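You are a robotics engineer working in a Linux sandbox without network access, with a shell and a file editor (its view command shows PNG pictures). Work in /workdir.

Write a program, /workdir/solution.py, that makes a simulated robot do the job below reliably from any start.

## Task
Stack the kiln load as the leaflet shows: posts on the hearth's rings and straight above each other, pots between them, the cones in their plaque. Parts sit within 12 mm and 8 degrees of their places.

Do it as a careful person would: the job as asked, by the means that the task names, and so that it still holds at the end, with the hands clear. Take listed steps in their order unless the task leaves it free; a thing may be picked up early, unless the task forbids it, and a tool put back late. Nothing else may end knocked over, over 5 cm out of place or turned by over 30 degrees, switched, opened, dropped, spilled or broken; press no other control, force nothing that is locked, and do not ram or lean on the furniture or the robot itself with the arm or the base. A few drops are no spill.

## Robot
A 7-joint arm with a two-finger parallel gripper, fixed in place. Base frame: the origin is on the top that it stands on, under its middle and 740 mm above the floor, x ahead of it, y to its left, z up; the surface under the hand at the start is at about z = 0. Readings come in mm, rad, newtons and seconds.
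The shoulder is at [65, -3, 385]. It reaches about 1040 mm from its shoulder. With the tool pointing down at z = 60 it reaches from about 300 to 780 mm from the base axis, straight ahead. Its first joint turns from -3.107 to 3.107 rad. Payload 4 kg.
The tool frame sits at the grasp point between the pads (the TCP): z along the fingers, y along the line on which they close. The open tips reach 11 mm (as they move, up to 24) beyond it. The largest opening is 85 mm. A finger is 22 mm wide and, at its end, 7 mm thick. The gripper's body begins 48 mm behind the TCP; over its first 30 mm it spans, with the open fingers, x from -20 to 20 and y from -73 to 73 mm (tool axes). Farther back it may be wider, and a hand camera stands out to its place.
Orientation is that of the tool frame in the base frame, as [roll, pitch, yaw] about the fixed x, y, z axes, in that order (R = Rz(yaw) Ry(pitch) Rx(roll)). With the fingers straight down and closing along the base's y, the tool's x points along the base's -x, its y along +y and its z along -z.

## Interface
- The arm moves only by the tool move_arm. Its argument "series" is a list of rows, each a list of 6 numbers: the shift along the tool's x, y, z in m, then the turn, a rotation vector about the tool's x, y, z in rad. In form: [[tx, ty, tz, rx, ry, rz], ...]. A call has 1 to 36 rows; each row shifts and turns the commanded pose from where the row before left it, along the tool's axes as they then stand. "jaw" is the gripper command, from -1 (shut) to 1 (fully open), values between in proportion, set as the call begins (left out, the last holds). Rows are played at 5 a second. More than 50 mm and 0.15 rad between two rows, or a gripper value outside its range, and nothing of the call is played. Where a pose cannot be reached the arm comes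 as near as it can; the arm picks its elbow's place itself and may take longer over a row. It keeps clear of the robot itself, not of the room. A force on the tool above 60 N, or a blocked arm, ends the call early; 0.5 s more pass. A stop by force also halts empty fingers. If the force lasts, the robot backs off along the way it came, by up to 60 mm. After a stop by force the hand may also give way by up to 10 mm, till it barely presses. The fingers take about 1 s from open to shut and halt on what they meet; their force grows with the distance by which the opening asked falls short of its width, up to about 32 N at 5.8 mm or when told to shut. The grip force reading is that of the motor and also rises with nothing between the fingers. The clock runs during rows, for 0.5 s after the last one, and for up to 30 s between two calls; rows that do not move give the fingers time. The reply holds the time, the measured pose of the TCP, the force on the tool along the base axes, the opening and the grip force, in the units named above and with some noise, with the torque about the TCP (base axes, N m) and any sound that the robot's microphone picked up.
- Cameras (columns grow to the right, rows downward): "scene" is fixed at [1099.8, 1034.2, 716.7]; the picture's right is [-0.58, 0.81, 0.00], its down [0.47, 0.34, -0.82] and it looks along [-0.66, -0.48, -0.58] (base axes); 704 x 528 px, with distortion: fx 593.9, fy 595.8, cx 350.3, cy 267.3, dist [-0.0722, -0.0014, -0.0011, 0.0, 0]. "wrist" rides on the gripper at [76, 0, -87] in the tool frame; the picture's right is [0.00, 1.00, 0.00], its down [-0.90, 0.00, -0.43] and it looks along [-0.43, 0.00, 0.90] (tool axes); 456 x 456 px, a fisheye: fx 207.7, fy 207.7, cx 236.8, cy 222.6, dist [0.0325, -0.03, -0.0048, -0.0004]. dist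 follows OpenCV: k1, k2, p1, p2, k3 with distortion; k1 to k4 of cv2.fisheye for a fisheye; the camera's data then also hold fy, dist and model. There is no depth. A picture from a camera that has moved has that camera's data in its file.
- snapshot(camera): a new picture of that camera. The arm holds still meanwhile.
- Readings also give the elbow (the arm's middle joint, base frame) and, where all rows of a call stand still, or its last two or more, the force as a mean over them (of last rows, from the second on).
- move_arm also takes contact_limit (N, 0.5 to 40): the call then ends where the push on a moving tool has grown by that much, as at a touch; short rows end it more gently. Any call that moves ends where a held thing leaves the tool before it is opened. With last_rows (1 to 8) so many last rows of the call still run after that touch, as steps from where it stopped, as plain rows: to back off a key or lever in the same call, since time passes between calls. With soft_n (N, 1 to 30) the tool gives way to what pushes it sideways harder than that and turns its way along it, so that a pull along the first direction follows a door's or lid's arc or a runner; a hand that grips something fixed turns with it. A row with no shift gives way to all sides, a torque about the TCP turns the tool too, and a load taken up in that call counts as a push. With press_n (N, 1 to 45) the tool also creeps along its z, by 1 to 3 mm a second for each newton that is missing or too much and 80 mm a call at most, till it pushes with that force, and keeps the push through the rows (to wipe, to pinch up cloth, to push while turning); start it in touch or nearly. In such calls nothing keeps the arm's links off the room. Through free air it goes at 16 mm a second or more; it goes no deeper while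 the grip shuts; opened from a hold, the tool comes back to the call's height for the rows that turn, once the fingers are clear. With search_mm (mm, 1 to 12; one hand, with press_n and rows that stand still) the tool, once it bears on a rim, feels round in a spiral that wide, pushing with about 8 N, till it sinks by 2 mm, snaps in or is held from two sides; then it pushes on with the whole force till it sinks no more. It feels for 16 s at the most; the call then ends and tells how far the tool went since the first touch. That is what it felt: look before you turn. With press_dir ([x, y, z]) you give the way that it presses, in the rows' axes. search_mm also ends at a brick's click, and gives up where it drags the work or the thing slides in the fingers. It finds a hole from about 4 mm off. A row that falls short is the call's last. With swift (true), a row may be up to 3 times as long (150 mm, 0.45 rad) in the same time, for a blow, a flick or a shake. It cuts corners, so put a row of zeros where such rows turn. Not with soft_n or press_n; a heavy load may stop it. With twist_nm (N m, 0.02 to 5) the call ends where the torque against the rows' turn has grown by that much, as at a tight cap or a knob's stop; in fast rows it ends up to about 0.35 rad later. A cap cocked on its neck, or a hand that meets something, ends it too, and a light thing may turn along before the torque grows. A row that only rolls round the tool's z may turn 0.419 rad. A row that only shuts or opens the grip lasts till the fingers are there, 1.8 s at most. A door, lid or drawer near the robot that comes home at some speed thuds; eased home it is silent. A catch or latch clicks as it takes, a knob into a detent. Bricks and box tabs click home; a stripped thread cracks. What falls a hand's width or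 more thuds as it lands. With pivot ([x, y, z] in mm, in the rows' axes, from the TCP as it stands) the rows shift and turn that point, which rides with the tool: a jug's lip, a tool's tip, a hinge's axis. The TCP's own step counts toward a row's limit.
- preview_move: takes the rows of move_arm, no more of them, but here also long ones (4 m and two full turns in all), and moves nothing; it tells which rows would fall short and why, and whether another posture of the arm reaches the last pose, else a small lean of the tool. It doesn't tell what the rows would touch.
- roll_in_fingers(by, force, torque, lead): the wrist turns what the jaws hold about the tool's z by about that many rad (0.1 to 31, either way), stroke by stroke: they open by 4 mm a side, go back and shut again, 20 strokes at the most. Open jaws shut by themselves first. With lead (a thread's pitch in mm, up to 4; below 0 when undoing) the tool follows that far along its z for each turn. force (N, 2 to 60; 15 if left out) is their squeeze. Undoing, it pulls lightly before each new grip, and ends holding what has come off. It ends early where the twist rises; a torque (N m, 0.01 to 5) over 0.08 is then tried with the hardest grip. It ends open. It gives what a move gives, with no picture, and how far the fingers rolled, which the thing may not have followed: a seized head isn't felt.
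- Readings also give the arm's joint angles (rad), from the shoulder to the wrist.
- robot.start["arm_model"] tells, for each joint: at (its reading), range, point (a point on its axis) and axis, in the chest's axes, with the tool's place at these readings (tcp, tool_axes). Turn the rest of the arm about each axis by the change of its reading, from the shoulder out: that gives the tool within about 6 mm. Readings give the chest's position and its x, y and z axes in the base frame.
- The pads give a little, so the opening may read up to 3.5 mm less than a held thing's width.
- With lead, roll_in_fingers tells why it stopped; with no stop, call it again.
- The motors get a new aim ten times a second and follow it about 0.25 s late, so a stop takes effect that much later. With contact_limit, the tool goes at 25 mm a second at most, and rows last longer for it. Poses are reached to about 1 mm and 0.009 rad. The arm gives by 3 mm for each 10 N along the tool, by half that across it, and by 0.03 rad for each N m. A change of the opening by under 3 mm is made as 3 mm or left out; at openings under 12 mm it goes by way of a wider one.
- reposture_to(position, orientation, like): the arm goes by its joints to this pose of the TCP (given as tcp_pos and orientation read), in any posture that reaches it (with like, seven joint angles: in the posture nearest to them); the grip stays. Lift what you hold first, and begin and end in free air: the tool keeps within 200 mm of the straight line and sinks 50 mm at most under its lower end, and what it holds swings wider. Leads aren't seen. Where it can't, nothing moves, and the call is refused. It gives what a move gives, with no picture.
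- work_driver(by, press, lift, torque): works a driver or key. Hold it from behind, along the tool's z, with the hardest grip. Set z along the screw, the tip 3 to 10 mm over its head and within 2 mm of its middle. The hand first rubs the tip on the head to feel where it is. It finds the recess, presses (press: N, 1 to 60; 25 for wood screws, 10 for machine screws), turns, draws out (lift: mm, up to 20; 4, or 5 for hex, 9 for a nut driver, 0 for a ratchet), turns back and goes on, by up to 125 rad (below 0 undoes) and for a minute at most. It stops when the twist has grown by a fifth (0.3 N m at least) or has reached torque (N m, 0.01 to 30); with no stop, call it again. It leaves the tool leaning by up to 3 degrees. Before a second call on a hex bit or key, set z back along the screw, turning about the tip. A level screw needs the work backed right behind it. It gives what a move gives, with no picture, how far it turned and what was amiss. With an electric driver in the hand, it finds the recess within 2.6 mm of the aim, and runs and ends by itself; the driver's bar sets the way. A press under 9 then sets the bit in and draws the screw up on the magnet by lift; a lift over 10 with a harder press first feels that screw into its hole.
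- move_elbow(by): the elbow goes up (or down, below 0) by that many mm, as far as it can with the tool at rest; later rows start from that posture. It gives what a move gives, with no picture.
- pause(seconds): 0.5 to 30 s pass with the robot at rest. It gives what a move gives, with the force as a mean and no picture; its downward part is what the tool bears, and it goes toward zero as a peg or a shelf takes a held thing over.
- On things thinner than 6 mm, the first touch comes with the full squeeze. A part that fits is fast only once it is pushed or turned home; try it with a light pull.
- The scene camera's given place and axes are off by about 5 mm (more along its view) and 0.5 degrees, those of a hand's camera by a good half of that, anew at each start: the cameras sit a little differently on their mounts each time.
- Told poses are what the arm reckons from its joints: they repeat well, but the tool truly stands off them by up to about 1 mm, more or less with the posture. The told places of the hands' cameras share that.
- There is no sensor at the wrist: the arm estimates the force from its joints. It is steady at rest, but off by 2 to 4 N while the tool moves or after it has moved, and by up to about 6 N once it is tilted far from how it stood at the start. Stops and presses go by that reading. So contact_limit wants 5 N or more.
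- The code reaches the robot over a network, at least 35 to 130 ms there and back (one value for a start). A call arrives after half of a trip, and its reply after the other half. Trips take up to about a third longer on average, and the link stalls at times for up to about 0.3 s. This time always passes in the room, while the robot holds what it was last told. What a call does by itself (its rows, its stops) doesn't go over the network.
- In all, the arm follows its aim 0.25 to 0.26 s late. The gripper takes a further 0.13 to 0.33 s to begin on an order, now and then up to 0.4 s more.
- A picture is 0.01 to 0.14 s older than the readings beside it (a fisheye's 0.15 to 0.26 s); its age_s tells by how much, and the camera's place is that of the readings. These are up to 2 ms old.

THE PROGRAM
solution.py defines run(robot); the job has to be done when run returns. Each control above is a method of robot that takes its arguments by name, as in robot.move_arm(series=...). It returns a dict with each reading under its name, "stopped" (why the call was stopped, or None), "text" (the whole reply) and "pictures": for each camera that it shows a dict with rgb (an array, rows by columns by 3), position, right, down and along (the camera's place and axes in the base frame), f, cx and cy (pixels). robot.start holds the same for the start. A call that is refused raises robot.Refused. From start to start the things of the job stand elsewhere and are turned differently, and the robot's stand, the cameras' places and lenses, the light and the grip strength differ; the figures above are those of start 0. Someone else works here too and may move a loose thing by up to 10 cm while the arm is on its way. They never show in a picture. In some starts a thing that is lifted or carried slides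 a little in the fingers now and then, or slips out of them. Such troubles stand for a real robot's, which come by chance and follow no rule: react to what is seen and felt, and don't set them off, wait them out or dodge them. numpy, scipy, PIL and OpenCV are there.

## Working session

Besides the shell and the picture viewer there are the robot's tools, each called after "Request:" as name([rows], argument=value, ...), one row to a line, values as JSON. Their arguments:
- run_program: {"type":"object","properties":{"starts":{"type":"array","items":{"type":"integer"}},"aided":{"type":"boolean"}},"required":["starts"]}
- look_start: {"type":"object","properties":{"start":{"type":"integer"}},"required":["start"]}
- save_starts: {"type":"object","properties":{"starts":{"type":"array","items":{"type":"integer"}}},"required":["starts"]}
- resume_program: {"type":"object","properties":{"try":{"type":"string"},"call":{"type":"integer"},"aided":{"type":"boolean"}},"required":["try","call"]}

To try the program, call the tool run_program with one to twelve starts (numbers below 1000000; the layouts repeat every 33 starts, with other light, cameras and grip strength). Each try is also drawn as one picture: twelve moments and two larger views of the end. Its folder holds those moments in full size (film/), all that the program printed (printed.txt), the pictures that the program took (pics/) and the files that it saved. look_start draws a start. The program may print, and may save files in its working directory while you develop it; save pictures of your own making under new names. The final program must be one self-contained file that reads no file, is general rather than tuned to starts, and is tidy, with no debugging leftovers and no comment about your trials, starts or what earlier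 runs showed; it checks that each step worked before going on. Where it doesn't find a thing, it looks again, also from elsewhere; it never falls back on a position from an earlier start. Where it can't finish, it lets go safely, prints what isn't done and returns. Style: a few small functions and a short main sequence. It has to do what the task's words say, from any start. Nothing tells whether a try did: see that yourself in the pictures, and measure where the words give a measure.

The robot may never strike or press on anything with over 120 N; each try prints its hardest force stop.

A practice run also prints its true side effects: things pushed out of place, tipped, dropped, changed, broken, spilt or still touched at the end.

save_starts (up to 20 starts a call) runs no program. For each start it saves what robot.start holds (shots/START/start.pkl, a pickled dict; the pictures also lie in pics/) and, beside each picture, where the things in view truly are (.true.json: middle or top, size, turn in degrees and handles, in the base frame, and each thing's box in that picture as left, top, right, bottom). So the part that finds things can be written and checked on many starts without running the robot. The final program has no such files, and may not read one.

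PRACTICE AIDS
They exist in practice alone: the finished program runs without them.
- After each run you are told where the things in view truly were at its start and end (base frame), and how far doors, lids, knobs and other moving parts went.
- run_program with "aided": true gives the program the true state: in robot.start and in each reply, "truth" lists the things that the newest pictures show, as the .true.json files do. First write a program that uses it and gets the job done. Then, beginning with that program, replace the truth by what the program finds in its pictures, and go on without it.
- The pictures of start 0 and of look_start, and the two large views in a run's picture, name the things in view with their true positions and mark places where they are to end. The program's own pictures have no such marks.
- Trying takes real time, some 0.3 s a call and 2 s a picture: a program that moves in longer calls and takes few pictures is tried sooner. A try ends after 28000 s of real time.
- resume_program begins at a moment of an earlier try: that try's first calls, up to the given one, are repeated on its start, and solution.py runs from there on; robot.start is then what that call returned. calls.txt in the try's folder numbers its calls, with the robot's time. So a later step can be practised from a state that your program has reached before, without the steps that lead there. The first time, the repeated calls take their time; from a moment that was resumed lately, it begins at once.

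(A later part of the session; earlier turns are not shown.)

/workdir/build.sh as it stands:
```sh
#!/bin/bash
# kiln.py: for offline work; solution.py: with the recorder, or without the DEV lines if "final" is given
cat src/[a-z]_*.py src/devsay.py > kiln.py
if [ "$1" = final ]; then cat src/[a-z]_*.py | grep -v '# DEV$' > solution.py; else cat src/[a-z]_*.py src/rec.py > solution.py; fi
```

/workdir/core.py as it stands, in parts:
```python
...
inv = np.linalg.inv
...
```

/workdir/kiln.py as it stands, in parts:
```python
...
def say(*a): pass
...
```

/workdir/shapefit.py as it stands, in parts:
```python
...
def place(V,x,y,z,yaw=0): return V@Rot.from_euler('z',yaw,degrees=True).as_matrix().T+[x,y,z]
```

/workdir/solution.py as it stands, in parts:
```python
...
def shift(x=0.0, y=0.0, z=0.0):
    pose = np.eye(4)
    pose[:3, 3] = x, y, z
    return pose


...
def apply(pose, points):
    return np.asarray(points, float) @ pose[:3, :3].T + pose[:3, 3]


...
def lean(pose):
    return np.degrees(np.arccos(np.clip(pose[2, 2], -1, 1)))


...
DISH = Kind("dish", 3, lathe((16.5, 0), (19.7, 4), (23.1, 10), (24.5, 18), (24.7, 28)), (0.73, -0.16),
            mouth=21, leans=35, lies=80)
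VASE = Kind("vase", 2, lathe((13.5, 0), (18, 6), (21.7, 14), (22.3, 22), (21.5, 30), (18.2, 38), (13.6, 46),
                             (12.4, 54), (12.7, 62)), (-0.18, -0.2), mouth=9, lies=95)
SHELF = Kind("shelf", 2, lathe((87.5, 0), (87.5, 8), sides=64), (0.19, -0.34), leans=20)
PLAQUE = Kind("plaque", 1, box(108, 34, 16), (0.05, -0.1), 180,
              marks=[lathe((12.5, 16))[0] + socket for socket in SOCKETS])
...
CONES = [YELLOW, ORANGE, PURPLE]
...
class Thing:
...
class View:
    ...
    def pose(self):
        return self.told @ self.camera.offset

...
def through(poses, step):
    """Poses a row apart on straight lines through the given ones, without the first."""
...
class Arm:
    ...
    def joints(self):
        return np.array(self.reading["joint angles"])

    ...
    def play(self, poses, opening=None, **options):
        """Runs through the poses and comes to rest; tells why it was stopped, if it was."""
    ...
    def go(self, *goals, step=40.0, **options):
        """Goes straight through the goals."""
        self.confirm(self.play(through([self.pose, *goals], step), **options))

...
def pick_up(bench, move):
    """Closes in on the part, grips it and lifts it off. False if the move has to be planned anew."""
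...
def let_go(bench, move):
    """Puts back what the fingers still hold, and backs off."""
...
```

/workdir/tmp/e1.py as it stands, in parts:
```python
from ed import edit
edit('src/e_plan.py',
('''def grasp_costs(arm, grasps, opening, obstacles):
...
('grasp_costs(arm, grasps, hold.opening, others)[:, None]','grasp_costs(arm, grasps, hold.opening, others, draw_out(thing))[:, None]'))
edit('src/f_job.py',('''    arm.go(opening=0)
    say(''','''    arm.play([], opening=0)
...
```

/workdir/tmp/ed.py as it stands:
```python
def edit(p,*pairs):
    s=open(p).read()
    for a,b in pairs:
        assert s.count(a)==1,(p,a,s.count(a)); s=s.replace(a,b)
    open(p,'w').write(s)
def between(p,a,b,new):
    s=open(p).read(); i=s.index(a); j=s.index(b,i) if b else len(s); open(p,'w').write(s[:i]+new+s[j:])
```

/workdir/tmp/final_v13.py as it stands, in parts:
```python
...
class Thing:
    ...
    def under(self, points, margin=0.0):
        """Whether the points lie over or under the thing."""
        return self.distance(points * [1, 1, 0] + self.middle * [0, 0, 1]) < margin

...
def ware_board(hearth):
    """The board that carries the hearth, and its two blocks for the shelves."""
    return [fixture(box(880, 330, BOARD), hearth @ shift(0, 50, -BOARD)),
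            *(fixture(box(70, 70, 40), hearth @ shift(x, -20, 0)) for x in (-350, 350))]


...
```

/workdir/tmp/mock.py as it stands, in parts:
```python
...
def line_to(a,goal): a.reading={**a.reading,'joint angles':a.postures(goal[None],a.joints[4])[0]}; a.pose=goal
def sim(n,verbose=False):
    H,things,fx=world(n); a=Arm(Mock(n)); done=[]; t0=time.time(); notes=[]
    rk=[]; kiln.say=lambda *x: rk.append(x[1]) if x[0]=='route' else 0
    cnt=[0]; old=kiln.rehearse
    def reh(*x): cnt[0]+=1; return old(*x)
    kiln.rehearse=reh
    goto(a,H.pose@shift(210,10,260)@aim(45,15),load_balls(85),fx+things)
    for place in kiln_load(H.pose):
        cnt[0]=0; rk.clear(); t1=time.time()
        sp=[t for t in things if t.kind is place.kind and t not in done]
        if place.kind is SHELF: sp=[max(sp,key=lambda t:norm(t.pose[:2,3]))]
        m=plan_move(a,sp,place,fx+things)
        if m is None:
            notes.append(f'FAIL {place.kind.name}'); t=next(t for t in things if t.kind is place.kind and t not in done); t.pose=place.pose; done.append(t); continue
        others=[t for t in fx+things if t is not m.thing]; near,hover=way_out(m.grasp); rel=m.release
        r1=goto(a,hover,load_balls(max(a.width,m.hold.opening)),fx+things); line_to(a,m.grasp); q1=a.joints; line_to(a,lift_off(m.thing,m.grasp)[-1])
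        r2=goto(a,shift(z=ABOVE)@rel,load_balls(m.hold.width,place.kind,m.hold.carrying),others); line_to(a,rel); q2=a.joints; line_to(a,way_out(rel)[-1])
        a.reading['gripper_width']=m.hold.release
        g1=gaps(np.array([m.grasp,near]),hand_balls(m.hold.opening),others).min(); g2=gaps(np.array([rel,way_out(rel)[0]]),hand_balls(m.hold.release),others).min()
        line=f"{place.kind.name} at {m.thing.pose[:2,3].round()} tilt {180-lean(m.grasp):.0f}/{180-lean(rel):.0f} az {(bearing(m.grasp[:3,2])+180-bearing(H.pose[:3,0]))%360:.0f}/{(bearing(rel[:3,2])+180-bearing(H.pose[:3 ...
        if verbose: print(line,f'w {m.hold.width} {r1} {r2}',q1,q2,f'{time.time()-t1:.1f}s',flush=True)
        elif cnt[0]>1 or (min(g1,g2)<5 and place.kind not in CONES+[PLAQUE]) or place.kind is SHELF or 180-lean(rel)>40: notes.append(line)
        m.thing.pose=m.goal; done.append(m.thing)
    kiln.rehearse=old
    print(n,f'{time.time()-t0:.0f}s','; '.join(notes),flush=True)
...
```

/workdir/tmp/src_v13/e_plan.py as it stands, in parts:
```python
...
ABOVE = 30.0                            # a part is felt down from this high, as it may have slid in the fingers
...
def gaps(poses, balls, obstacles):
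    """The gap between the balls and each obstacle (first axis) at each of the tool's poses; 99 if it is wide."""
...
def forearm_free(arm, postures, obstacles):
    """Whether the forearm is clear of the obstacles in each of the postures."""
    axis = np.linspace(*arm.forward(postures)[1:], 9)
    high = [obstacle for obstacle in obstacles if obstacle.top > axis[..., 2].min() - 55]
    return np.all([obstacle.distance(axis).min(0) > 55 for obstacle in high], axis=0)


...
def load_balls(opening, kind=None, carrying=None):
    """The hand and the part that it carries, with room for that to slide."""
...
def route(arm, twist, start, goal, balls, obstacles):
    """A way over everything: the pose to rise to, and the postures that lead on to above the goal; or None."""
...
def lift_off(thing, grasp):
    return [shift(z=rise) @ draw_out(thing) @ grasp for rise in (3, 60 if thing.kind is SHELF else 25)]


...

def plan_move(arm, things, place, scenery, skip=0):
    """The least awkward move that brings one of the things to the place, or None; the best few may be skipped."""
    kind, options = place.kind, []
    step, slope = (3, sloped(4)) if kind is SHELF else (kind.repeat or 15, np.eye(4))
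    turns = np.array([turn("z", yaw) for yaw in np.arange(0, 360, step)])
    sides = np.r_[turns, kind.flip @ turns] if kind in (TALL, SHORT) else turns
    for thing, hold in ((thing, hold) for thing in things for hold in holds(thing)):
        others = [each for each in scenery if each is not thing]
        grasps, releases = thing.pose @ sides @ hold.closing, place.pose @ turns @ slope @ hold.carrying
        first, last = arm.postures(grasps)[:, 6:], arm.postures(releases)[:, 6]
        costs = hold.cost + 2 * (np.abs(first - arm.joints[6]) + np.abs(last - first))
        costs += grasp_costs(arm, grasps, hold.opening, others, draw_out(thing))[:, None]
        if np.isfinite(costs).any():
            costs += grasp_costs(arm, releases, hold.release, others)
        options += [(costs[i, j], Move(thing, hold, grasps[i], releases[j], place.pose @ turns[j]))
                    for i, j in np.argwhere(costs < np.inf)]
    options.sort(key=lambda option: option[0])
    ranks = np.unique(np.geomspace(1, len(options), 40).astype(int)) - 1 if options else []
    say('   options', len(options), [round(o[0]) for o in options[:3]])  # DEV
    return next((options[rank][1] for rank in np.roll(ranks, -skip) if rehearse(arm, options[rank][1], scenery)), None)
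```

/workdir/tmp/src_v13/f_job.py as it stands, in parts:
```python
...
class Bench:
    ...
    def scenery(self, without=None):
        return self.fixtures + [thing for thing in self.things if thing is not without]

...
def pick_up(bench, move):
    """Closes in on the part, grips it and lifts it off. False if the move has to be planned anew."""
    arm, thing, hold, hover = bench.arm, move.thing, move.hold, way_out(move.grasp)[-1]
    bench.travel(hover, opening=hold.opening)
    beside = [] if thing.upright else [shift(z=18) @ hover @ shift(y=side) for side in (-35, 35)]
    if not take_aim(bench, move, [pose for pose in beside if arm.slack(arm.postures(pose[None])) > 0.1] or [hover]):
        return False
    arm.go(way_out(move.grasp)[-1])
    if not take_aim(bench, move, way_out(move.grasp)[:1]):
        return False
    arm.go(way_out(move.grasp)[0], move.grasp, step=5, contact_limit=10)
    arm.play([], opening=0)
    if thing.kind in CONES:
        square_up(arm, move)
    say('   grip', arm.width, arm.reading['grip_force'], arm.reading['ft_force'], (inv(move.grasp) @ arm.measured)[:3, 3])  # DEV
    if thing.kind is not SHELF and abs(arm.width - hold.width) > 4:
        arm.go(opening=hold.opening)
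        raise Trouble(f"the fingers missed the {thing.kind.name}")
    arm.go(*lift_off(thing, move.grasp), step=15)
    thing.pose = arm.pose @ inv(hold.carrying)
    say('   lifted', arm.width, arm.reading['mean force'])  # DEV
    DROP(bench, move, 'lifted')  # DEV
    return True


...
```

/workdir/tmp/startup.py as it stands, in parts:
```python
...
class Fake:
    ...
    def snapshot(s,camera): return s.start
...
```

View /workdir/tmp/a.png

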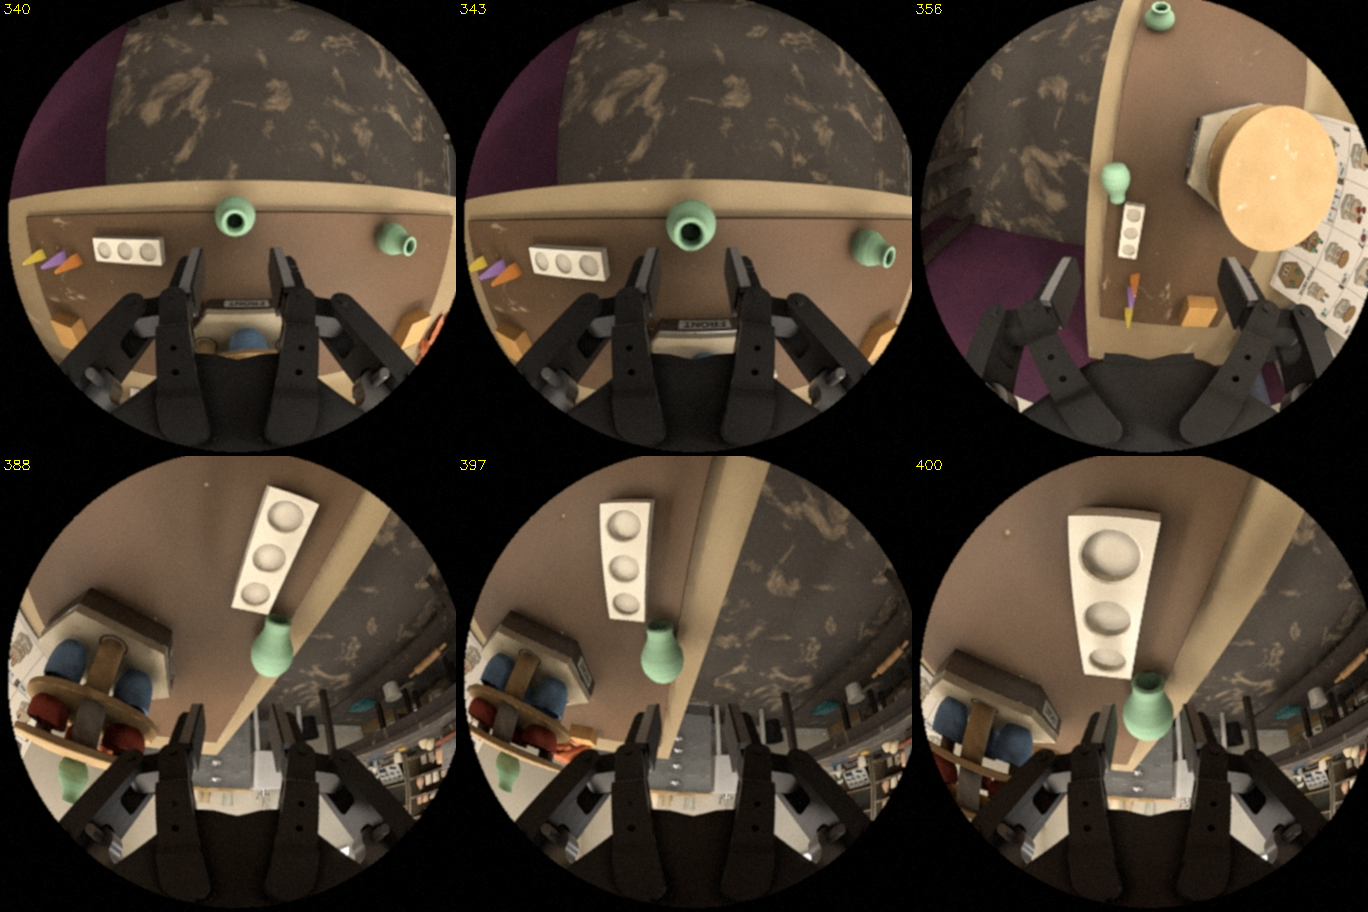

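```bash
cd /workdir && python - <<'E'
from ed import edit
edit('src/e_plan.py',
('''def plan_move(arm,''','''def way_in(arm, move, hearth, obstacles):
    """Poses that bring a lifted pot in from the table's edge before it is raised, as far as there is room for that."""
    thing, start = move.thing, shift(z=18) @ lift_off(move.thing, move.grasp)[-1]
    excess, balls = apply(inv(hearth), thing.middle)[1] - 125, load_balls(arm.width, thing.kind, move.hold.carrying)
    if excess < 20 or not thing.kind.mouth:
        return []
    for share, aside in product((1, 0.7, 0.45), (0, 0.7, -0.7, 1.5, -1.5)):
        goal = shift(*hearth[:3, :3] @ (aside, -1, 0) * share * excess) @ start
        poses = np.array(through([start, goal, shift(z=150) @ goal], 10))
        postures = arm.postures(poses, arm.joints[4])
        slack = arm.slack(postures) * forearm_free(arm, postures, obstacles)
        if (slack.min() > 0.1 and gaps(poses, balls, obstacles).min() > 10
                and route(arm, arm.joints[4], goal, shift(z=ABOVE) @ move.release, balls, obstacles)):
            return [start, goal]
    return []


def plan_move(arm,'''))
edit('src/f_job.py',
('''    arm.go(*lift_off(thing, move.grasp), step=15)
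''','''    arm.go(*lift_off(thing, move.grasp), *way_in(arm, move, bench.hearth.pose, bench.scenery(thing)), step=15)
'''))
s=open('tmp/mock.py').read()
s=s.replace("line_to(a,lift_off(m.thing,m.grasp)[-1])\n","""a.reading['gripper_width']=m.hold.width; t2=time.time(); wi=way_in(a,m,H.pose,others); line_to(a,(lift_off(m.thing,m.grasp)+wi)[-1])
        hp=apply(inv(H.pose),m.thing.middle)
        if place.kind.mouth and hp[1]>145: notes.append(f"{place.kind.name} {hp[:2].round()} -> {(hp+H.pose[:3,:3].T@(a.pose-m.grasp)[:3,3])[:2].round()} {time.time()-t2:.1f}s")
""").replace("elif cnt[0]>1 or (min(g1,g2)<5 and place.kind not in CONES+[PLAQUE]) or place.kind is SHELF or 180-lean(rel)>40","elif 0")
open('tmp/mock2.py','w').write(s)
E
cp solution.py tmp/keep.py; ./build.sh; cp tmp/keep.py solution.py
export OMP_NUM_THREADS=1 PYTHONPATH=$PYTHONPATH:/workdir
(timeout 560 python tmp/mock2.py 0 2 3 4 5 6 7 8 9 10 11 12 13 14 15 16 17 > tmp/m1.txt 2>&1 &) ; timeout 560 python tmp/mock2.py 18 19 20 21 22 23 24 25 26 27 28 29 30 31 32 34 > tmp/m2.txt 2>&1; sleep 15; cat tmp/m1.txt tmp/m2.txt
```

```text
0 17s dish [-368.  201.] -> [-368.  201.] 0.1s; vase [160. 191.] -> [160. 125.] 0.1s; vase [256. 174.] -> [256. 125.] 0.1s
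2 13s dish [-33. 189.] -> [-78. 125.] 0.1s; dish [-318.  228.] -> [-248.  182.] 0.2s; vase [ 64. 170.] -> [ 96. 125.] 0.1s; vase [215. 172.] -> [215. 125.] 0.1s
3 14s dish [-68. 190.] -> [-114.  125.] 0.1s; vase [219. 200.] -> [219. 125.] 0.1s; vase [375. 161.] -> [375. 125.] 0.1s
4 18s dish [-72. 187.] -> [-115.  125.] 0.1s; vase [185. 197.] -> [185. 125.] 0.1s
5 16s vase [ 81. 193.] -> [ 81. 125.] 0.1s; vase [231. 195.] -> [231. 125.] 0.1s
6 14s dish [ 24. 193.] -> [ 57. 145.] 0.1s; vase [201. 167.] -> [201. 125.] 0.1s; vase [373. 199.] -> [373. 125.] 0.1s
7 12s vase [122. 187.] -> [122. 125.] 0.1s; vase [205. 191.] -> [205. 125.] 0.1s
8 19s dish [-48. 181.] -> [-87. 125.] 0.1s; vase [113. 175.] -> [113. 125.] 0.1s; vase [235. 162.] -> [235. 125.] 0.1s
9 16s dish [-60. 196.] -> [-110.  125.] 0.1s; vase [ 55. 171.] -> [124. 125.] 0.1s; vase [195. 211.] -> [195. 125.] 0.1s
10 17s dish [-19. 189.] -> [-115.  125.] 0.1s; vase [ 99. 179.] -> [ 99. 125.] 0.1s; vase [244. 159.] -> [244. 125.] 0.2s
11 19s dish [-261.  210.] -> [-202.  125.] 0.1s; vase [243. 195.] -> [243. 125.] 0.1s
12 18s dish [-61. 185.] -> [-103.  125.] 0.1s; dish [-266.  204.] -> [-183.  149.] 0.2s; vase [177. 169.] -> [177. 125.] 0.1s; vase [385. 202.] -> [385. 125.] 0.1s
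13 14s vase [206. 183.] -> [206. 125.] 0.1s; vase [356. 209.] -> [356. 125.] 0.1s
14 16s vase [234. 168.] -> [234. 125.] 0.1s; vase [348. 160.] -> [348. 125.] 0.1s
15 16s dish [-391.  191.] -> [-391.  191.] 0.1s; vase [208. 187.] -> [208. 125.] 0.1s; vase [348. 170.] -> [348. 125.] 0.1s
16 12s dish [-329.  209.] -> [-329.  209.] 0.1s; vase [ 82. 184.] -> [ 82. 125.] 0.1s; vase [215. 183.] -> [215. 125.] 0.1s
18 17s dish [-376.  229.] -> [-532.  125.] 0.1s; vase [223. 178.] -> [223. 125.] 0.1s; vase [388. 165.] -> [388. 125.] 0.2s
19 13s dish [-342.  213.] -> [-342.  213.] 0.1s; vase [217. 199.] -> [217. 125.] 0.1s; vase [288. 167.] -> [288. 125.] 0.2s
20 17s dish [-312.  206.] -> [-190.  125.] 0.1s; vase [142. 202.] -> [142. 125.] 0.1s; vase [262. 212.] -> [262. 125.] 0.1s
21 12s dish [-349.  192.] -> [-349.  192.] 0.1s; vase [204. 177.] -> [204. 125.] 0.1s
22 17s dish [-36. 196.] -> [ 70. 125.] 0.1s; dish [-120.  229.] -> [-50. 182.] 0.2s; vase [238. 190.] -> [238. 125.] 0.1s; vase [301. 183.] -> [301. 125.] 0.2s
23 21s dish [ -2. 184.] -> [-90. 125.] 0.2s; vase [218. 193.] -> [218. 125.] 0.1s; vase [324. 185.] -> [324. 125.] 0.2s
24 16s dish [-52. 198.] -> [-103.  125.] 0.1s; dish [-324.  228.] -> [-324.  182.] 0.2s; vase [285. 191.] -> [285. 125.] 0.1s; vase [380. 185.] -> [380. 125.] 0.2s
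25 12s dish [-310.  227.] -> [-241.  181.] 0.2s; vase [ 60. 205.] -> [116. 125.] 0.1s; vase [363. 175.] -> [363. 125.] 0.1s
26 12s vase [220. 190.] -> [220. 125.] 0.0s; vase [386. 213.] -> [386. 125.] 0.1s
27 16s dish [ 22. 175.] -> [ 97. 125.] 0.1s; vase [135. 203.] -> [135. 125.] 0.1s; vase [323. 195.] -> [323. 125.] 0.1s
28 16s dish [-288.  198.] -> [-288.  198.] 0.1s; vase [-15. 213.] -> [-77. 125.] 0.1s; vase [212. 181.] -> [212. 125.] 0.1s
29 13s vase [246. 213.] -> [246. 125.] 0.1s; vase [388. 150.] -> [388. 125.] 0.1s
30 12s dish [-57. 200.] -> [-110.  125.] 0.1s; vase [301. 197.] -> [301. 125.] 0.1s
31 14s dish [ -3. 175.] -> [ 72. 125.] 0.1s; vase [229. 158.] -> [229. 125.] 0.1s; vase [357. 197.] -> [357. 125.] 0.1s
32 14s dish [-46. 228.] -> [-46. 156.] 0.2s; vase [ 92. 197.] -> [ 92. 125.] 0.1s
34 13s dish [-35. 195.] -> [ 70. 125.] 0.1s; dish [-323.  226.] -> [-355.  181.] 0.2s; vase [193. 183.] -> [234. 125.] 0.1s; vase [268. 203.] -> [268. 125.] 0.1s
```

```bash
cd /workdir && python - <<'E'
from ed import edit,between
between('src/e_plan.py','def way_in(','def plan_move(','''def way_in(arm, move, board, obstacles):
    """Poses that bring a lifted pot in from the table's edge before it is raised, as far as there is room for that."""
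    thing, start = move.thing, shift(z=18) @ lift_off(move.thing, move.grasp)[-1]
    excess, balls = apply(inv(board.pose), thing.middle)[1] - 75, load_balls(arm.width, thing.kind, move.hold.carrying)
    if excess < 20 or not thing.kind.mouth:
        return []
    for share, aside in product((1, 0.7, 0.45), (0, 0.7, -0.7, 1.5, -1.5)):
        step = board.pose[:3, :3] @ (aside, -1, 0) * share * excess
        goal = shift(*step) @ start
        poses = np.array(through([start, goal, shift(z=150) @ goal], 10))
        postures = arm.postures(poses, arm.joints[4])
        slack = arm.slack(postures) * forearm_free(arm, postures, obstacles)
        if (board.under(thing.middle + step, -5) and slack.min() > 0.1 and gaps(poses, balls, obstacles).min() > 10
                and route(arm, arm.joints[4], goal, shift(z=ABOVE) @ move.release, balls, obstacles)):
            return [start, goal]
    return []


''')
edit('src/f_job.py',('way_in(arm, move, bench.hearth.pose, bench','way_in(arm, move, bench.board, bench'))
edit('tmp/mock2.py',('way_in(a,m,H.pose,others)','way_in(a,m,ware_board(H.pose)[0],others)'))
E
./build.sh
export OMP_NUM_THREADS=1 PYTHONPATH=$PYTHONPATH:/workdir
(timeout 560 python tmp/mock2.py 2 18 22 > tmp/m1.txt 2>&1 &) ; timeout 560 python tmp/mock2.py 24 28 34 > tmp/m2.txt 2>&1; sleep 8; cat tmp/m1.txt tmp/m2.txt
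```

```text
2 17s dish [-33. 189.] -> [-78. 125.] 0.1s; dish [-318.  228.] -> [-248.  182.] 0.2s; vase [ 64. 170.] -> [ 96. 125.] 0.1s; vase [215. 172.] -> [215. 125.] 0.1s
18 16s dish [-376.  229.] -> [-306.  182.] 0.1s; vase [223. 178.] -> [223. 125.] 0.1s; vase [388. 165.] -> [388. 125.] 0.2s
22 13s dish [-36. 196.] -> [ 70. 125.] 0.1s; dish [-120.  229.] -> [-50. 182.] 0.2s; vase [238. 190.] -> [238. 125.] 0.1s; vase [301. 183.] -> [301. 125.] 0.1s
24 16s dish [-52. 198.] -> [-103.  125.] 0.1s; dish [-324.  228.] -> [-324.  182.] 0.1s; vase [285. 191.] -> [285. 125.] 0.1s; vase [380. 185.] -> [380. 125.] 0.2s
28 14s dish [-288.  198.] -> [-288.  198.] 0.1s; vase [-15. 213.] -> [-77. 125.] 0.1s; vase [212. 181.] -> [212. 125.] 0.1s
34 14s dish [-35. 195.] -> [ 70. 125.] 0.1s; dish [-323.  226.] -> [-355.  181.] 0.1s; vase [193. 183.] -> [234. 125.] 0.1s; vase [268. 203.] -> [268. 125.] 0.1s
```

```bash
cd /workdir && cat > tmp/rec_edge.py <<'E'


MODE = 'in'
_way_in = way_in
def way_in(*a): return _way_in(*a) if MODE == 'in' else []
def build(bench):
    arm = bench.arm
    for thing in [t for t in bench.things if t.kind.mouth and apply(inv(bench.hearth.pose), t.middle)[1] > 165]:
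        try:
            was = apply(inv(bench.hearth.pose), thing.middle)
            move = plan_move(arm, [thing], Thing(thing.kind, bench.hearth.pose @ shift(0, 0, 36)), bench.scenery())
            if move and pick_up(bench, move):
                arm.go(shift(z=move.grasp[2, 3] + 105 - arm.pose[2, 3]) @ arm.pose)
                at = apply(inv(bench.hearth.pose), (arm.pose @ inv(move.hold.carrying))[:3, 3])
                arm.go(opening=move.hold.opening); arm.go(shift(z=60) @ arm.pose); arm.play([arm.pose] * 10)
                bench.things.remove(thing)
                ts = bench.robot.snapshot(camera='scene').get('truth', [])
                word = 'vase' if thing.kind is VASE else 'dish' if thing.kind is DISH else 'cup'
                ps = [(apply(inv(bench.hearth.pose), t['centre']), t['tilt']) for t in ts if word in t['name']]
                p, tilt = min(ps, key=lambda p: norm(p[0][:2] - at[:2]))
                say('EDGE', word, was[:2].round(), at[:2].round(), '->', p.round(), tilt, 'cones', [t['tilt'] for t in ts if 'witness' in t['name']], 'n', len(ps))
        except Trouble as e:
            say('EDGE trouble', e); let_go(bench, move)
    bench.load = []
E
./build.sh; cat tmp/rec_edge.py >> solution.py
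```

```text
(no output)
```

Request:
run_program(starts=[2,11,18,20,24,25,34], aided=true)

```text
start 2: the program ran to its end; ended at 157 s after 81 calls; force stops 0; side effects: none; picture: runs/038_start2/film.png
truly, at the start (base frame, mm): tall kiln post middle [598.0, 325.0, 42.0], turned -180.0 degrees; sake cup middle [663.0, 325.0, 35.0], turned 180.0 degrees; tall kiln post middle [593.0, 420.0, 42.0], turned -91.0 degrees; sake cup middle [663.0, 407.0, 35.0], turned -180.0 degrees; tall kiln post middle [598.0, 475.0, 42.0], turned -180.0 degrees; sake cup middle [663.0, 489.0, 35.0], turned -180.0 degrees; round kiln shelf middle [800.0, 380.0, 56.0], turned -180.0 degrees; short kiln post middle [302.0, 325.0, 32.0], turned 180.0 degrees; sauce dish middle [183.0, 274.0, 21.0], turned -105.0 degrees; short kiln post middle [302.0, 400.0, 32.0], turned 180.0 degrees; sauce dish middle [417.0, 589.0, 26.0], turned -157.0 degrees; short kiln post middle [302.0, 475.0, 32.0], turned -180.0 degrees; sauce dish middle [132.0, 628.0, 20.0], turned 109.0 degrees; round kiln shelf middle [100.0, 380.0, 56.0], turned -180.0 degrees; bud vase middle [514.0, 570.0, 43.0], turned -67.0 degrees; bud vase middle [665.0, 572.0, 43.0], turned -116.0 degrees
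truly, at the end (base frame, mm): tall kiln post middle [598.0, 325.0, 42.0], turned -180.0 degrees; sake cup middle [663.0, 325.0, 35.0], turned 180.0 degrees; tall kiln post middle [593.0, 420.0, 42.0], turned -91.0 degrees; sake cup middle [663.0, 407.0, 35.0], turned -180.0 degrees; tall kiln post middle [598.0, 475.0, 42.0], turned -180.0 degrees; sake cup middle [663.0, 489.0, 35.0], turned -180.0 degrees; round kiln shelf middle [800.0, 380.0, 56.0], turned -180.0 degrees; short kiln post middle [302.0, 325.0, 32.0], turned 180.0 degrees; sauce dish middle [183.0, 274.0, 21.0], turned -104.0 degrees; short kiln post middle [302.0, 400.0, 32.0], turned 180.0 degrees; sauce dish middle [374.0, 525.0, 26.0], turned -151.0 degrees; short kiln post middle [302.0, 475.0, 32.0], turned -180.0 degrees; sauce dish middle [212.0, 595.0, 26.0], turned 96.0 degrees; round kiln shelf middle [100.0, 380.0, 56.0], turned -180.0 degrees; bud vase middle [515.0, 526.0, 43.0], turned -73.0 degrees; bud vase middle [616.0, 540.0, 43.0], turned -124.0 degrees
The kiln load is stacked.

start 11: the program ran to its end; ended at 119 s after 49 calls; force stops 0; side effects: none; picture: runs/038_start11/film.png
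truly, at the start (base frame, mm): tall kiln post middle [598.0, 325.0, 42.0], turned -180.0 degrees; sake cup middle [664.0, 295.0, 35.0], turned 171.0 degrees; tall kiln post middle [598.0, 400.0, 42.0], turned -180.0 degrees; sake cup middle [663.0, 407.0, 35.0], turned -180.0 degrees; tall kiln post middle [598.0, 475.0, 42.0], turned -180.0 degrees; sake cup middle [663.0, 489.0, 35.0], turned -180.0 degrees; round kiln shelf middle [800.0, 380.0, 56.0], turned -180.0 degrees; short kiln post middle [302.0, 325.0, 32.0], turned 180.0 degrees; sauce dish middle [223.0, 305.0, 26.0], turned -84.0 degrees; short kiln post middle [302.0, 400.0, 32.0], turned 180.0 degrees; sauce dish middle [237.0, 407.0, 26.0], turned -180.0 degrees; short kiln post middle [302.0, 475.0, 32.0], turned 180.0 degrees; sauce dish middle [189.0, 610.0, 26.0], turned -7.0 degrees; round kiln shelf middle [100.0, 380.0, 56.0], turned -180.0 degrees; bud vase middle [693.0, 595.0, 43.0], turned 88.0 degrees; bud vase middle [818.0, 525.0, 43.0], turned -55.0 degrees
truly, at the end (base frame, mm): tall kiln post middle [598.0, 325.0, 42.0], turned -180.0 degrees; sake cup middle [664.0, 295.0, 35.0], turned 171.0 degrees; tall kiln post middle [598.0, 400.0, 42.0], turned -180.0 degrees; sake cup middle [663.0, 407.0, 35.0], turned -180.0 degrees; tall kiln post middle [598.0, 475.0, 42.0], turned -180.0 degrees; sake cup middle [663.0, 489.0, 35.0], turned -180.0 degrees; round kiln shelf middle [800.0, 380.0, 56.0], turned -180.0 degrees; short kiln post middle [302.0, 325.0, 32.0], turned -180.0 degrees; sauce dish middle [223.0, 305.0, 26.0], turned -84.0 degrees; short kiln post middle [302.0, 400.0, 32.0], turned -180.0 degrees; sauce dish middle [237.0, 407.0, 26.0], turned -180.0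 degrees; short kiln post middle [302.0, 475.0, 32.0], turned -180.0 degrees; sauce dish middle [247.0, 526.0, 26.0], turned -8.0 degrees; round kiln shelf middle [100.0, 380.0, 56.0], turned -180.0 degrees; bud vase middle [782.0, 476.0, 33.0], turned -72.0 degrees; bud vase middle [818.0, 525.0, 43.0], turned -55.0 degrees
The kiln load is stacked.

start 18: the program ran to its end; ended at 115 s after 51 calls; force stops 0; side effects: none; picture: runs/038_start18/film.png
truly, at the start (base frame, mm): tall kiln post middle [602.0, 313.0, 42.0], turned 65.0 degrees; sake cup middle [663.0, 325.0, 35.0], turned -180.0 degrees; tall kiln post middle [598.0, 400.0, 42.0], turned -180.0 degrees; sake cup middle [663.0, 407.0, 35.0], turned -180.0 degrees; tall kiln post middle [598.0, 475.0, 42.0], turned -180.0 degrees; sake cup middle [663.0, 489.0, 35.0], turned -180.0 degrees; round kiln shelf middle [800.0, 380.0, 56.0], turned -180.0 degrees; short kiln post middle [302.0, 325.0, 32.0], turned 180.0 degrees; sauce dish middle [205.0, 294.0, 26.0], turned -81.0 degrees; short kiln post middle [302.0, 400.0, 32.0], turned 180.0 degrees; sauce dish middle [237.0, 407.0, 26.0], turned -180.0 degrees; short kiln post middle [302.0, 475.0, 32.0], turned -180.0 degrees; sauce dish middle [74.0, 629.0, 20.0], turned 55.0 degrees; round kiln shelf middle [100.0, 380.0, 56.0], turned -180.0 degrees; bud vase middle [838.0, 565.0, 43.0], turned -33.0 degrees; bud vase middle [673.0, 578.0, 43.0], turned -172.0 degrees
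truly, at the end (base frame, mm): sake cup middle [663.0, 325.0, 35.0], turned -180.0 degrees; tall kiln post middle [598.0, 400.0, 42.0], turned -180.0 degrees; sake cup middle [663.0, 407.0, 35.0], turned -180.0 degrees; tall kiln post middle [598.0, 475.0, 42.0], turned -180.0 degrees; sake cup middle [663.0, 489.0, 35.0], turned -180.0 degrees; round kiln shelf middle [800.0, 380.0, 56.0], turned -180.0 degrees; short kiln post middle [302.0, 325.0, 32.0], turned -180.0 degrees; sauce dish middle [205.0, 294.0, 26.0], turned -81.0 degrees; short kiln post middle [302.0, 400.0, 32.0], turned -180.0 degrees; sauce dish middle [237.0, 407.0, 26.0], turned -180.0 degrees; short kiln post middle [302.0, 475.0, 32.0], turned -180.0 degrees; sauce dish middle [43.0, 598.0, 26.0], turned 56.0 degrees; round kiln shelf middle [100.0, 380.0, 56.0], turned -180.0 degrees; bud vase middle [838.0, 565.0, 43.0], turned -33.0 degrees; bud vase middle [699.0, 542.0, 43.0], turned -168.0 degrees; cone plaque middle [285.0, 565.0, 20.0], turned -180.0 degrees
The kiln load is stacked.

start 20: the program ran to its end; ended at 145 s after 65 calls; force stops 0; side effects: none; picture: runs/038_start20/film.png
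truly, at the start (base frame, mm): tall kiln post middle [591.0, 337.0, 42.0], turned 57.0 degrees; sake cup middle [663.0, 325.0, 35.0], turned 180.0 degrees; tall kiln post middle [598.0, 400.0, 42.0], turned -180.0 degrees; sake cup middle [663.0, 407.0, 35.0], turned -180.0 degrees; tall kiln post middle [598.0, 475.0, 42.0], turned -180.0 degrees; sake cup middle [725.0, 517.0, 35.0], turned -79.0 degrees; round kiln shelf middle [800.0, 380.0, 56.0], turned -180.0 degrees; short kiln post middle [302.0, 325.0, 32.0], turned 180.0 degrees; sauce dish middle [229.0, 316.0, 26.0], turned -118.0 degrees; short kiln post middle [305.0, 420.0, 32.0], turned 163.0 degrees; sauce dish middle [234.0, 466.0, 26.0], turned 115.0 degrees; short kiln post middle [302.0, 475.0, 32.0], turned -180.0 degrees; sauce dish middle [138.0, 606.0, 26.0], turned -134.0 degrees; round kiln shelf middle [100.0, 380.0, 56.0], turned -180.0 degrees; bud vase middle [712.0, 612.0, 43.0], turned 83.0 degrees; bud vase middle [592.0, 602.0, 43.0], turned -171.0 degrees
truly, at the end (base frame, mm): tall kiln post middle [591.0, 337.0, 42.0], turned 57.0 degrees; sake cup middle [663.0, 325.0, 35.0], turned 180.0 degrees; tall kiln post middle [598.0, 400.0, 42.0], turned 180.0 degrees; sake cup middle [663.0, 407.0, 35.0], turned 180.0 degrees; tall kiln post middle [598.0, 475.0, 42.0], turned 180.0 degrees; sake cup middle [725.0, 517.0, 35.0], turned -79.0 degrees; round kiln shelf middle [800.0, 380.0, 56.0], turned 180.0 degrees; short kiln post middle [302.0, 325.0, 32.0], turned 180.0 degrees; sauce dish middle [229.0, 316.0, 26.0], turned -118.0 degrees; short kiln post middle [305.0, 420.0, 32.0], turned 163.0 degrees; sauce dish middle [234.0, 466.0, 26.0], turned 115.0 degrees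; short kiln post middle [302.0, 475.0, 32.0], turned 180.0 degrees; sauce dish middle [261.0, 525.0, 26.0], turned -136.0 degrees; round kiln shelf middle [100.0, 380.0, 56.0], turned 180.0 degrees; bud vase middle [679.0, 552.0, 33.0], turned 161.0 degrees; bud vase middle [629.0, 504.0, 43.0], turned -179.0 degrees
The kiln load is stacked.

start 24: the program ran to its end; ended at 158 s after 77 calls; force stops 0; side effects: none; picture: runs/038_start24/film.png
truly, at the start (base frame, mm): tall kiln post middle [608.0, 317.0, 42.0], turned 179.0 degrees; sake cup middle [663.0, 325.0, 35.0], turned 180.0 degrees; tall kiln post middle [598.0, 400.0, 42.0], turned -180.0 degrees; sake cup middle [663.0, 407.0, 35.0], turned -180.0 degrees; tall kiln post middle [598.0, 475.0, 42.0], turned -180.0 degrees; sake cup middle [665.0, 517.0, 35.0], turned -172.0 degrees; round kiln shelf middle [800.0, 380.0, 56.0], turned -180.0 degrees; short kiln post middle [302.0, 325.0, 32.0], turned 180.0 degrees; sauce dish middle [212.0, 369.0, 26.0], turned 173.0 degrees; short kiln post middle [302.0, 400.0, 32.0], turned 180.0 degrees; sauce dish middle [398.0, 598.0, 26.0], turned -22.0 degrees; short kiln post middle [304.0, 460.0, 32.0], turned 96.0 degrees; sauce dish middle [126.0, 628.0, 20.0], turned -27.0 degrees; round kiln shelf middle [100.0, 380.0, 56.0], turned -180.0 degrees; bud vase middle [735.0, 591.0, 43.0], turned 49.0 degrees; bud vase middle [830.0, 585.0, 43.0], turned 34.0 degrees
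truly, at the end (base frame, mm): tall kiln post middle [608.0, 317.0, 42.0], turned 179.0 degrees; sake cup middle [663.0, 325.0, 35.0], turned 180.0 degrees; tall kiln post middle [598.0, 400.0, 42.0], turned 180.0 degrees; sake cup middle [663.0, 407.0, 35.0], turned 180.0 degrees; tall kiln post middle [598.0, 475.0, 42.0], turned 180.0 degrees; sake cup middle [665.0, 517.0, 35.0], turned -172.0 degrees; round kiln shelf middle [800.0, 380.0, 56.0], turned 180.0 degrees; short kiln post middle [302.0, 325.0, 32.0], turned 180.0 degrees; sauce dish middle [212.0, 369.0, 26.0], turned 173.0 degrees; short kiln post middle [302.0, 400.0, 32.0], turned 180.0 degrees; sauce dish middle [347.0, 525.0, 26.0], turned -26.0 degrees; short kiln post middle [304.0, 460.0, 32.0], turned 96.0 degrees; sauce dish middle [129.0, 596.0, 26.0], turned -38.0 degrees; round kiln shelf middle [100.0, 380.0, 56.0], turned 180.0 degrees; bud vase middle [734.0, 531.0, 43.0], turned 40.0 degrees; bud vase middle [833.0, 582.0, 43.0], turned 42.0 degrees
The kiln load is stacked.

start 25: the program ran to its end; ended at 143 s after 67 calls; force stops 0; side effects: none; picture: runs/038_start25/film.png
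truly, at the start (base frame, mm): tall kiln post middle [598.0, 325.0, 42.0], turned -180.0 degrees; sake cup middle [663.0, 325.0, 35.0], turned -180.0 degrees; tall kiln post middle [598.0, 400.0, 42.0], turned -180.0 degrees; sake cup middle [663.0, 407.0, 35.0], turned -180.0 degrees; tall kiln post middle [607.0, 466.0, 42.0], turned -173.0 degrees; sake cup middle [663.0, 489.0, 35.0], turned -180.0 degrees; round kiln shelf middle [800.0, 380.0, 56.0], turned -180.0 degrees; short kiln post middle [293.0, 334.0, 32.0], turned 32.0 degrees; sauce dish middle [230.0, 294.0, 26.0], turned -171.0 degrees; short kiln post middle [311.0, 396.0, 32.0], turned -170.0 degrees; sauce dish middle [140.0, 627.0, 21.0], turned 76.0 degrees; short kiln post middle [302.0, 475.0, 32.0], turned 180.0 degrees; sauce dish middle [213.0, 435.0, 26.0], turned -32.0 degrees; round kiln shelf middle [100.0, 380.0, 56.0], turned -180.0 degrees; bud vase middle [510.0, 605.0, 43.0], turned 180.0 degrees; bud vase middle [813.0, 575.0, 43.0], turned 92.0 degrees
truly, at the end (base frame, mm): tall kiln post middle [598.0, 325.0, 42.0], turned 180.0 degrees; sake cup middle [663.0, 325.0, 35.0], turned 180.0 degrees; sake cup middle [663.0, 407.0, 35.0], turned 180.0 degrees; tall kiln post middle [607.0, 466.0, 42.0], turned -173.0 degrees; sake cup middle [663.0, 489.0, 35.0], turned 180.0 degrees; round kiln shelf middle [800.0, 380.0, 56.0], turned 180.0 degrees; short kiln post middle [293.0, 334.0, 32.0], turned 32.0 degrees; sauce dish middle [230.0, 294.0, 26.0], turned -171.0 degrees; short kiln post middle [311.0, 396.0, 32.0], turned -170.0 degrees; sauce dish middle [209.0, 577.0, 27.0], turned 58.0 degrees; short kiln post middle [302.0, 475.0, 32.0], turned 180.0 degrees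; sauce dish middle [213.0, 435.0, 26.0], turned -32.0 degrees; round kiln shelf middle [100.0, 380.0, 56.0], turned 180.0 degrees; bud vase middle [507.0, 529.0, 43.0], turned -179.0 degrees; bud vase middle [815.0, 527.0, 43.0], turned 92.0 degrees; cone plaque middle [285.0, 565.0, 20.0], turned -180.0 degrees
The kiln load is stacked.

start 34: the program ran to its end; ended at 163 s after 81 calls; force stops 0; side effects: none; picture: runs/038_start34/film.png
truly, at the start (base frame, mm): tall kiln post middle [594.0, 312.0, 42.0], turned 73.0 degrees; sake cup middle [661.0, 310.0, 35.0], turned -93.0 degrees; tall kiln post middle [598.0, 400.0, 42.0], turned -180.0 degrees; sake cup middle [663.0, 407.0, 35.0], turned -180.0 degrees; tall kiln post middle [598.0, 475.0, 42.0], turned -180.0 degrees; sake cup middle [663.0, 489.0, 35.0], turned -180.0 degrees; round kiln shelf middle [800.0, 380.0, 56.0], turned -180.0 degrees; short kiln post middle [302.0, 325.0, 32.0], turned 180.0 degrees; sauce dish middle [208.0, 320.0, 26.0], turned -154.0 degrees; short kiln post middle [302.0, 400.0, 32.0], turned 180.0 degrees; sauce dish middle [127.0, 626.0, 21.0], turned -171.0 degrees; short kiln post middle [285.0, 462.0, 32.0], turned -149.0 degrees; sauce dish middle [415.0, 595.0, 26.0], turned 0.0 degrees; round kiln shelf middle [100.0, 380.0, 56.0], turned -180.0 degrees; bud vase middle [643.0, 583.0, 43.0], turned 62.0 degrees; bud vase middle [718.0, 603.0, 43.0], turned -32.0 degrees
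truly, at the end (base frame, mm): tall kiln post middle [594.0, 312.0, 42.0], turned 73.0 degrees; sake cup middle [661.0, 310.0, 35.0], turned -93.0 degrees; tall kiln post middle [598.0, 400.0, 42.0], turned -180.0 degrees; sake cup middle [663.0, 407.0, 35.0], turned -180.0 degrees; tall kiln post middle [598.0, 475.0, 42.0], turned -180.0 degrees; sake cup middle [663.0, 489.0, 35.0], turned -180.0 degrees; round kiln shelf middle [800.0, 380.0, 56.0], turned -180.0 degrees; short kiln post middle [302.0, 325.0, 32.0], turned 180.0 degrees; sauce dish middle [208.0, 320.0, 26.0], turned -154.0 degrees; short kiln post middle [302.0, 400.0, 32.0], turned 180.0 degrees; sauce dish middle [103.0, 594.0, 26.0], turned -175.0 degrees; short kiln post middle [285.0, 462.0, 32.0], turned -149.0 degrees; sauce dish middle [370.0, 526.0, 26.0], turned 0.0 degrees; round kiln shelf middle [100.0, 380.0, 56.0], turned -180.0 degrees; bud vase middle [557.0, 526.0, 43.0], turned 55.0 degrees; bud vase middle [718.0, 528.0, 43.0], turned -34.0 degrees
The kiln load is stacked.
```

```bash
cd /workdir && grep -H -E "EDGE|GAP" runs/038*/log.txt | sed 's/runs.038_//; s/.log.txt//'; sed -i "s/^MODE = 'in'/MODE = 'up'/" solution.py; grep -n "^MODE" solution.py
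```

```text
start11:EDGE dish [-261.  208.] [-200.  125.] -> [-201.  125.   14.] 0 cones [] n 3
start11:EDGE vase [242. 193.] [291. 125.] -> [334.  74.  21.] 105 cones [] n 2
start18:EDGE dish [-376.  228.] [-407.  174.] -> [-407.  197.   14.] 0 cones [] n 3
start18:EDGE vase [223. 177.] [249. 141.] -> [249. 141.  31.] 0 cones [0] n 2
start2:EDGE dish [-33. 188.] [-77. 125.] -> [-77. 124.  14.] 0 cones [] n 3
start2:EDGE dish [-318.  227.] [-249.  173.] -> [-239.  194.   14.] 0 cones [] n 3
start2:EDGE vase [ 64. 169.] [ 65. 125.] -> [ 64. 125.  31.] 0 cones [] n 2
start2:EDGE vase [214. 171.] [166. 139.] -> [165. 140.  31.] 0 cones [] n 2
start20:EDGE dish [-311.  204.] [-190.  125.] -> [-190.  124.   14.] 0 cones [] n 3
start20:EDGE vase [141. 201.] [195. 125.] -> [197. 125.  31.] 0 cones [] n 2
start20:EDGE vase [261. 211.] [202. 125.] -> [178. 103.  31.] 0 cones [] n 2
start24:EDGE dish [-52. 196.] [-103.  125.] -> [-103.  125.   14.] 0 cones [0] n 3
start24:EDGE dish [-324.  227.] [-323.  174.] -> [-322.  195.   14.] 0 cones [] n 3
start24:EDGE trouble stopped in row 7: the held thing left the tool; the commanded pose is now the measured one
start24:EDGE vase [284. 190.] [285. 125.] -> [284. 132.  31.] 0 cones [] n 2
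start25:EDGE dish [-310.  223.] [-245.  171.] -> [-241.  174.   15.] 5 cones [] n 3
start25:EDGE vase [ 59. 204.] [ 61. 125.] -> [ 57. 127.  31.] 0 cones [] n 2
start25:EDGE vase [362. 174.] [362. 125.] -> [365. 126.  31.] 0 cones [] n 2
start34:EDGE dish [-35. 194.] [-83. 125.] -> [-80. 126.  14.] 0 cones [0] n 3
start34:EDGE dish [-324.  226.] [-354.  171.] -> [-347.  194.   14.] 0 cones [] n 3
start34:EDGE vase [192. 182.] [107. 125.] -> [107. 126.  31.] 0 cones [0] n 2
start34:EDGE vase [267. 202.] [268. 125.] -> [268. 128.  31.] 0 cones [] n 2
1314:MODE = 'up'
```

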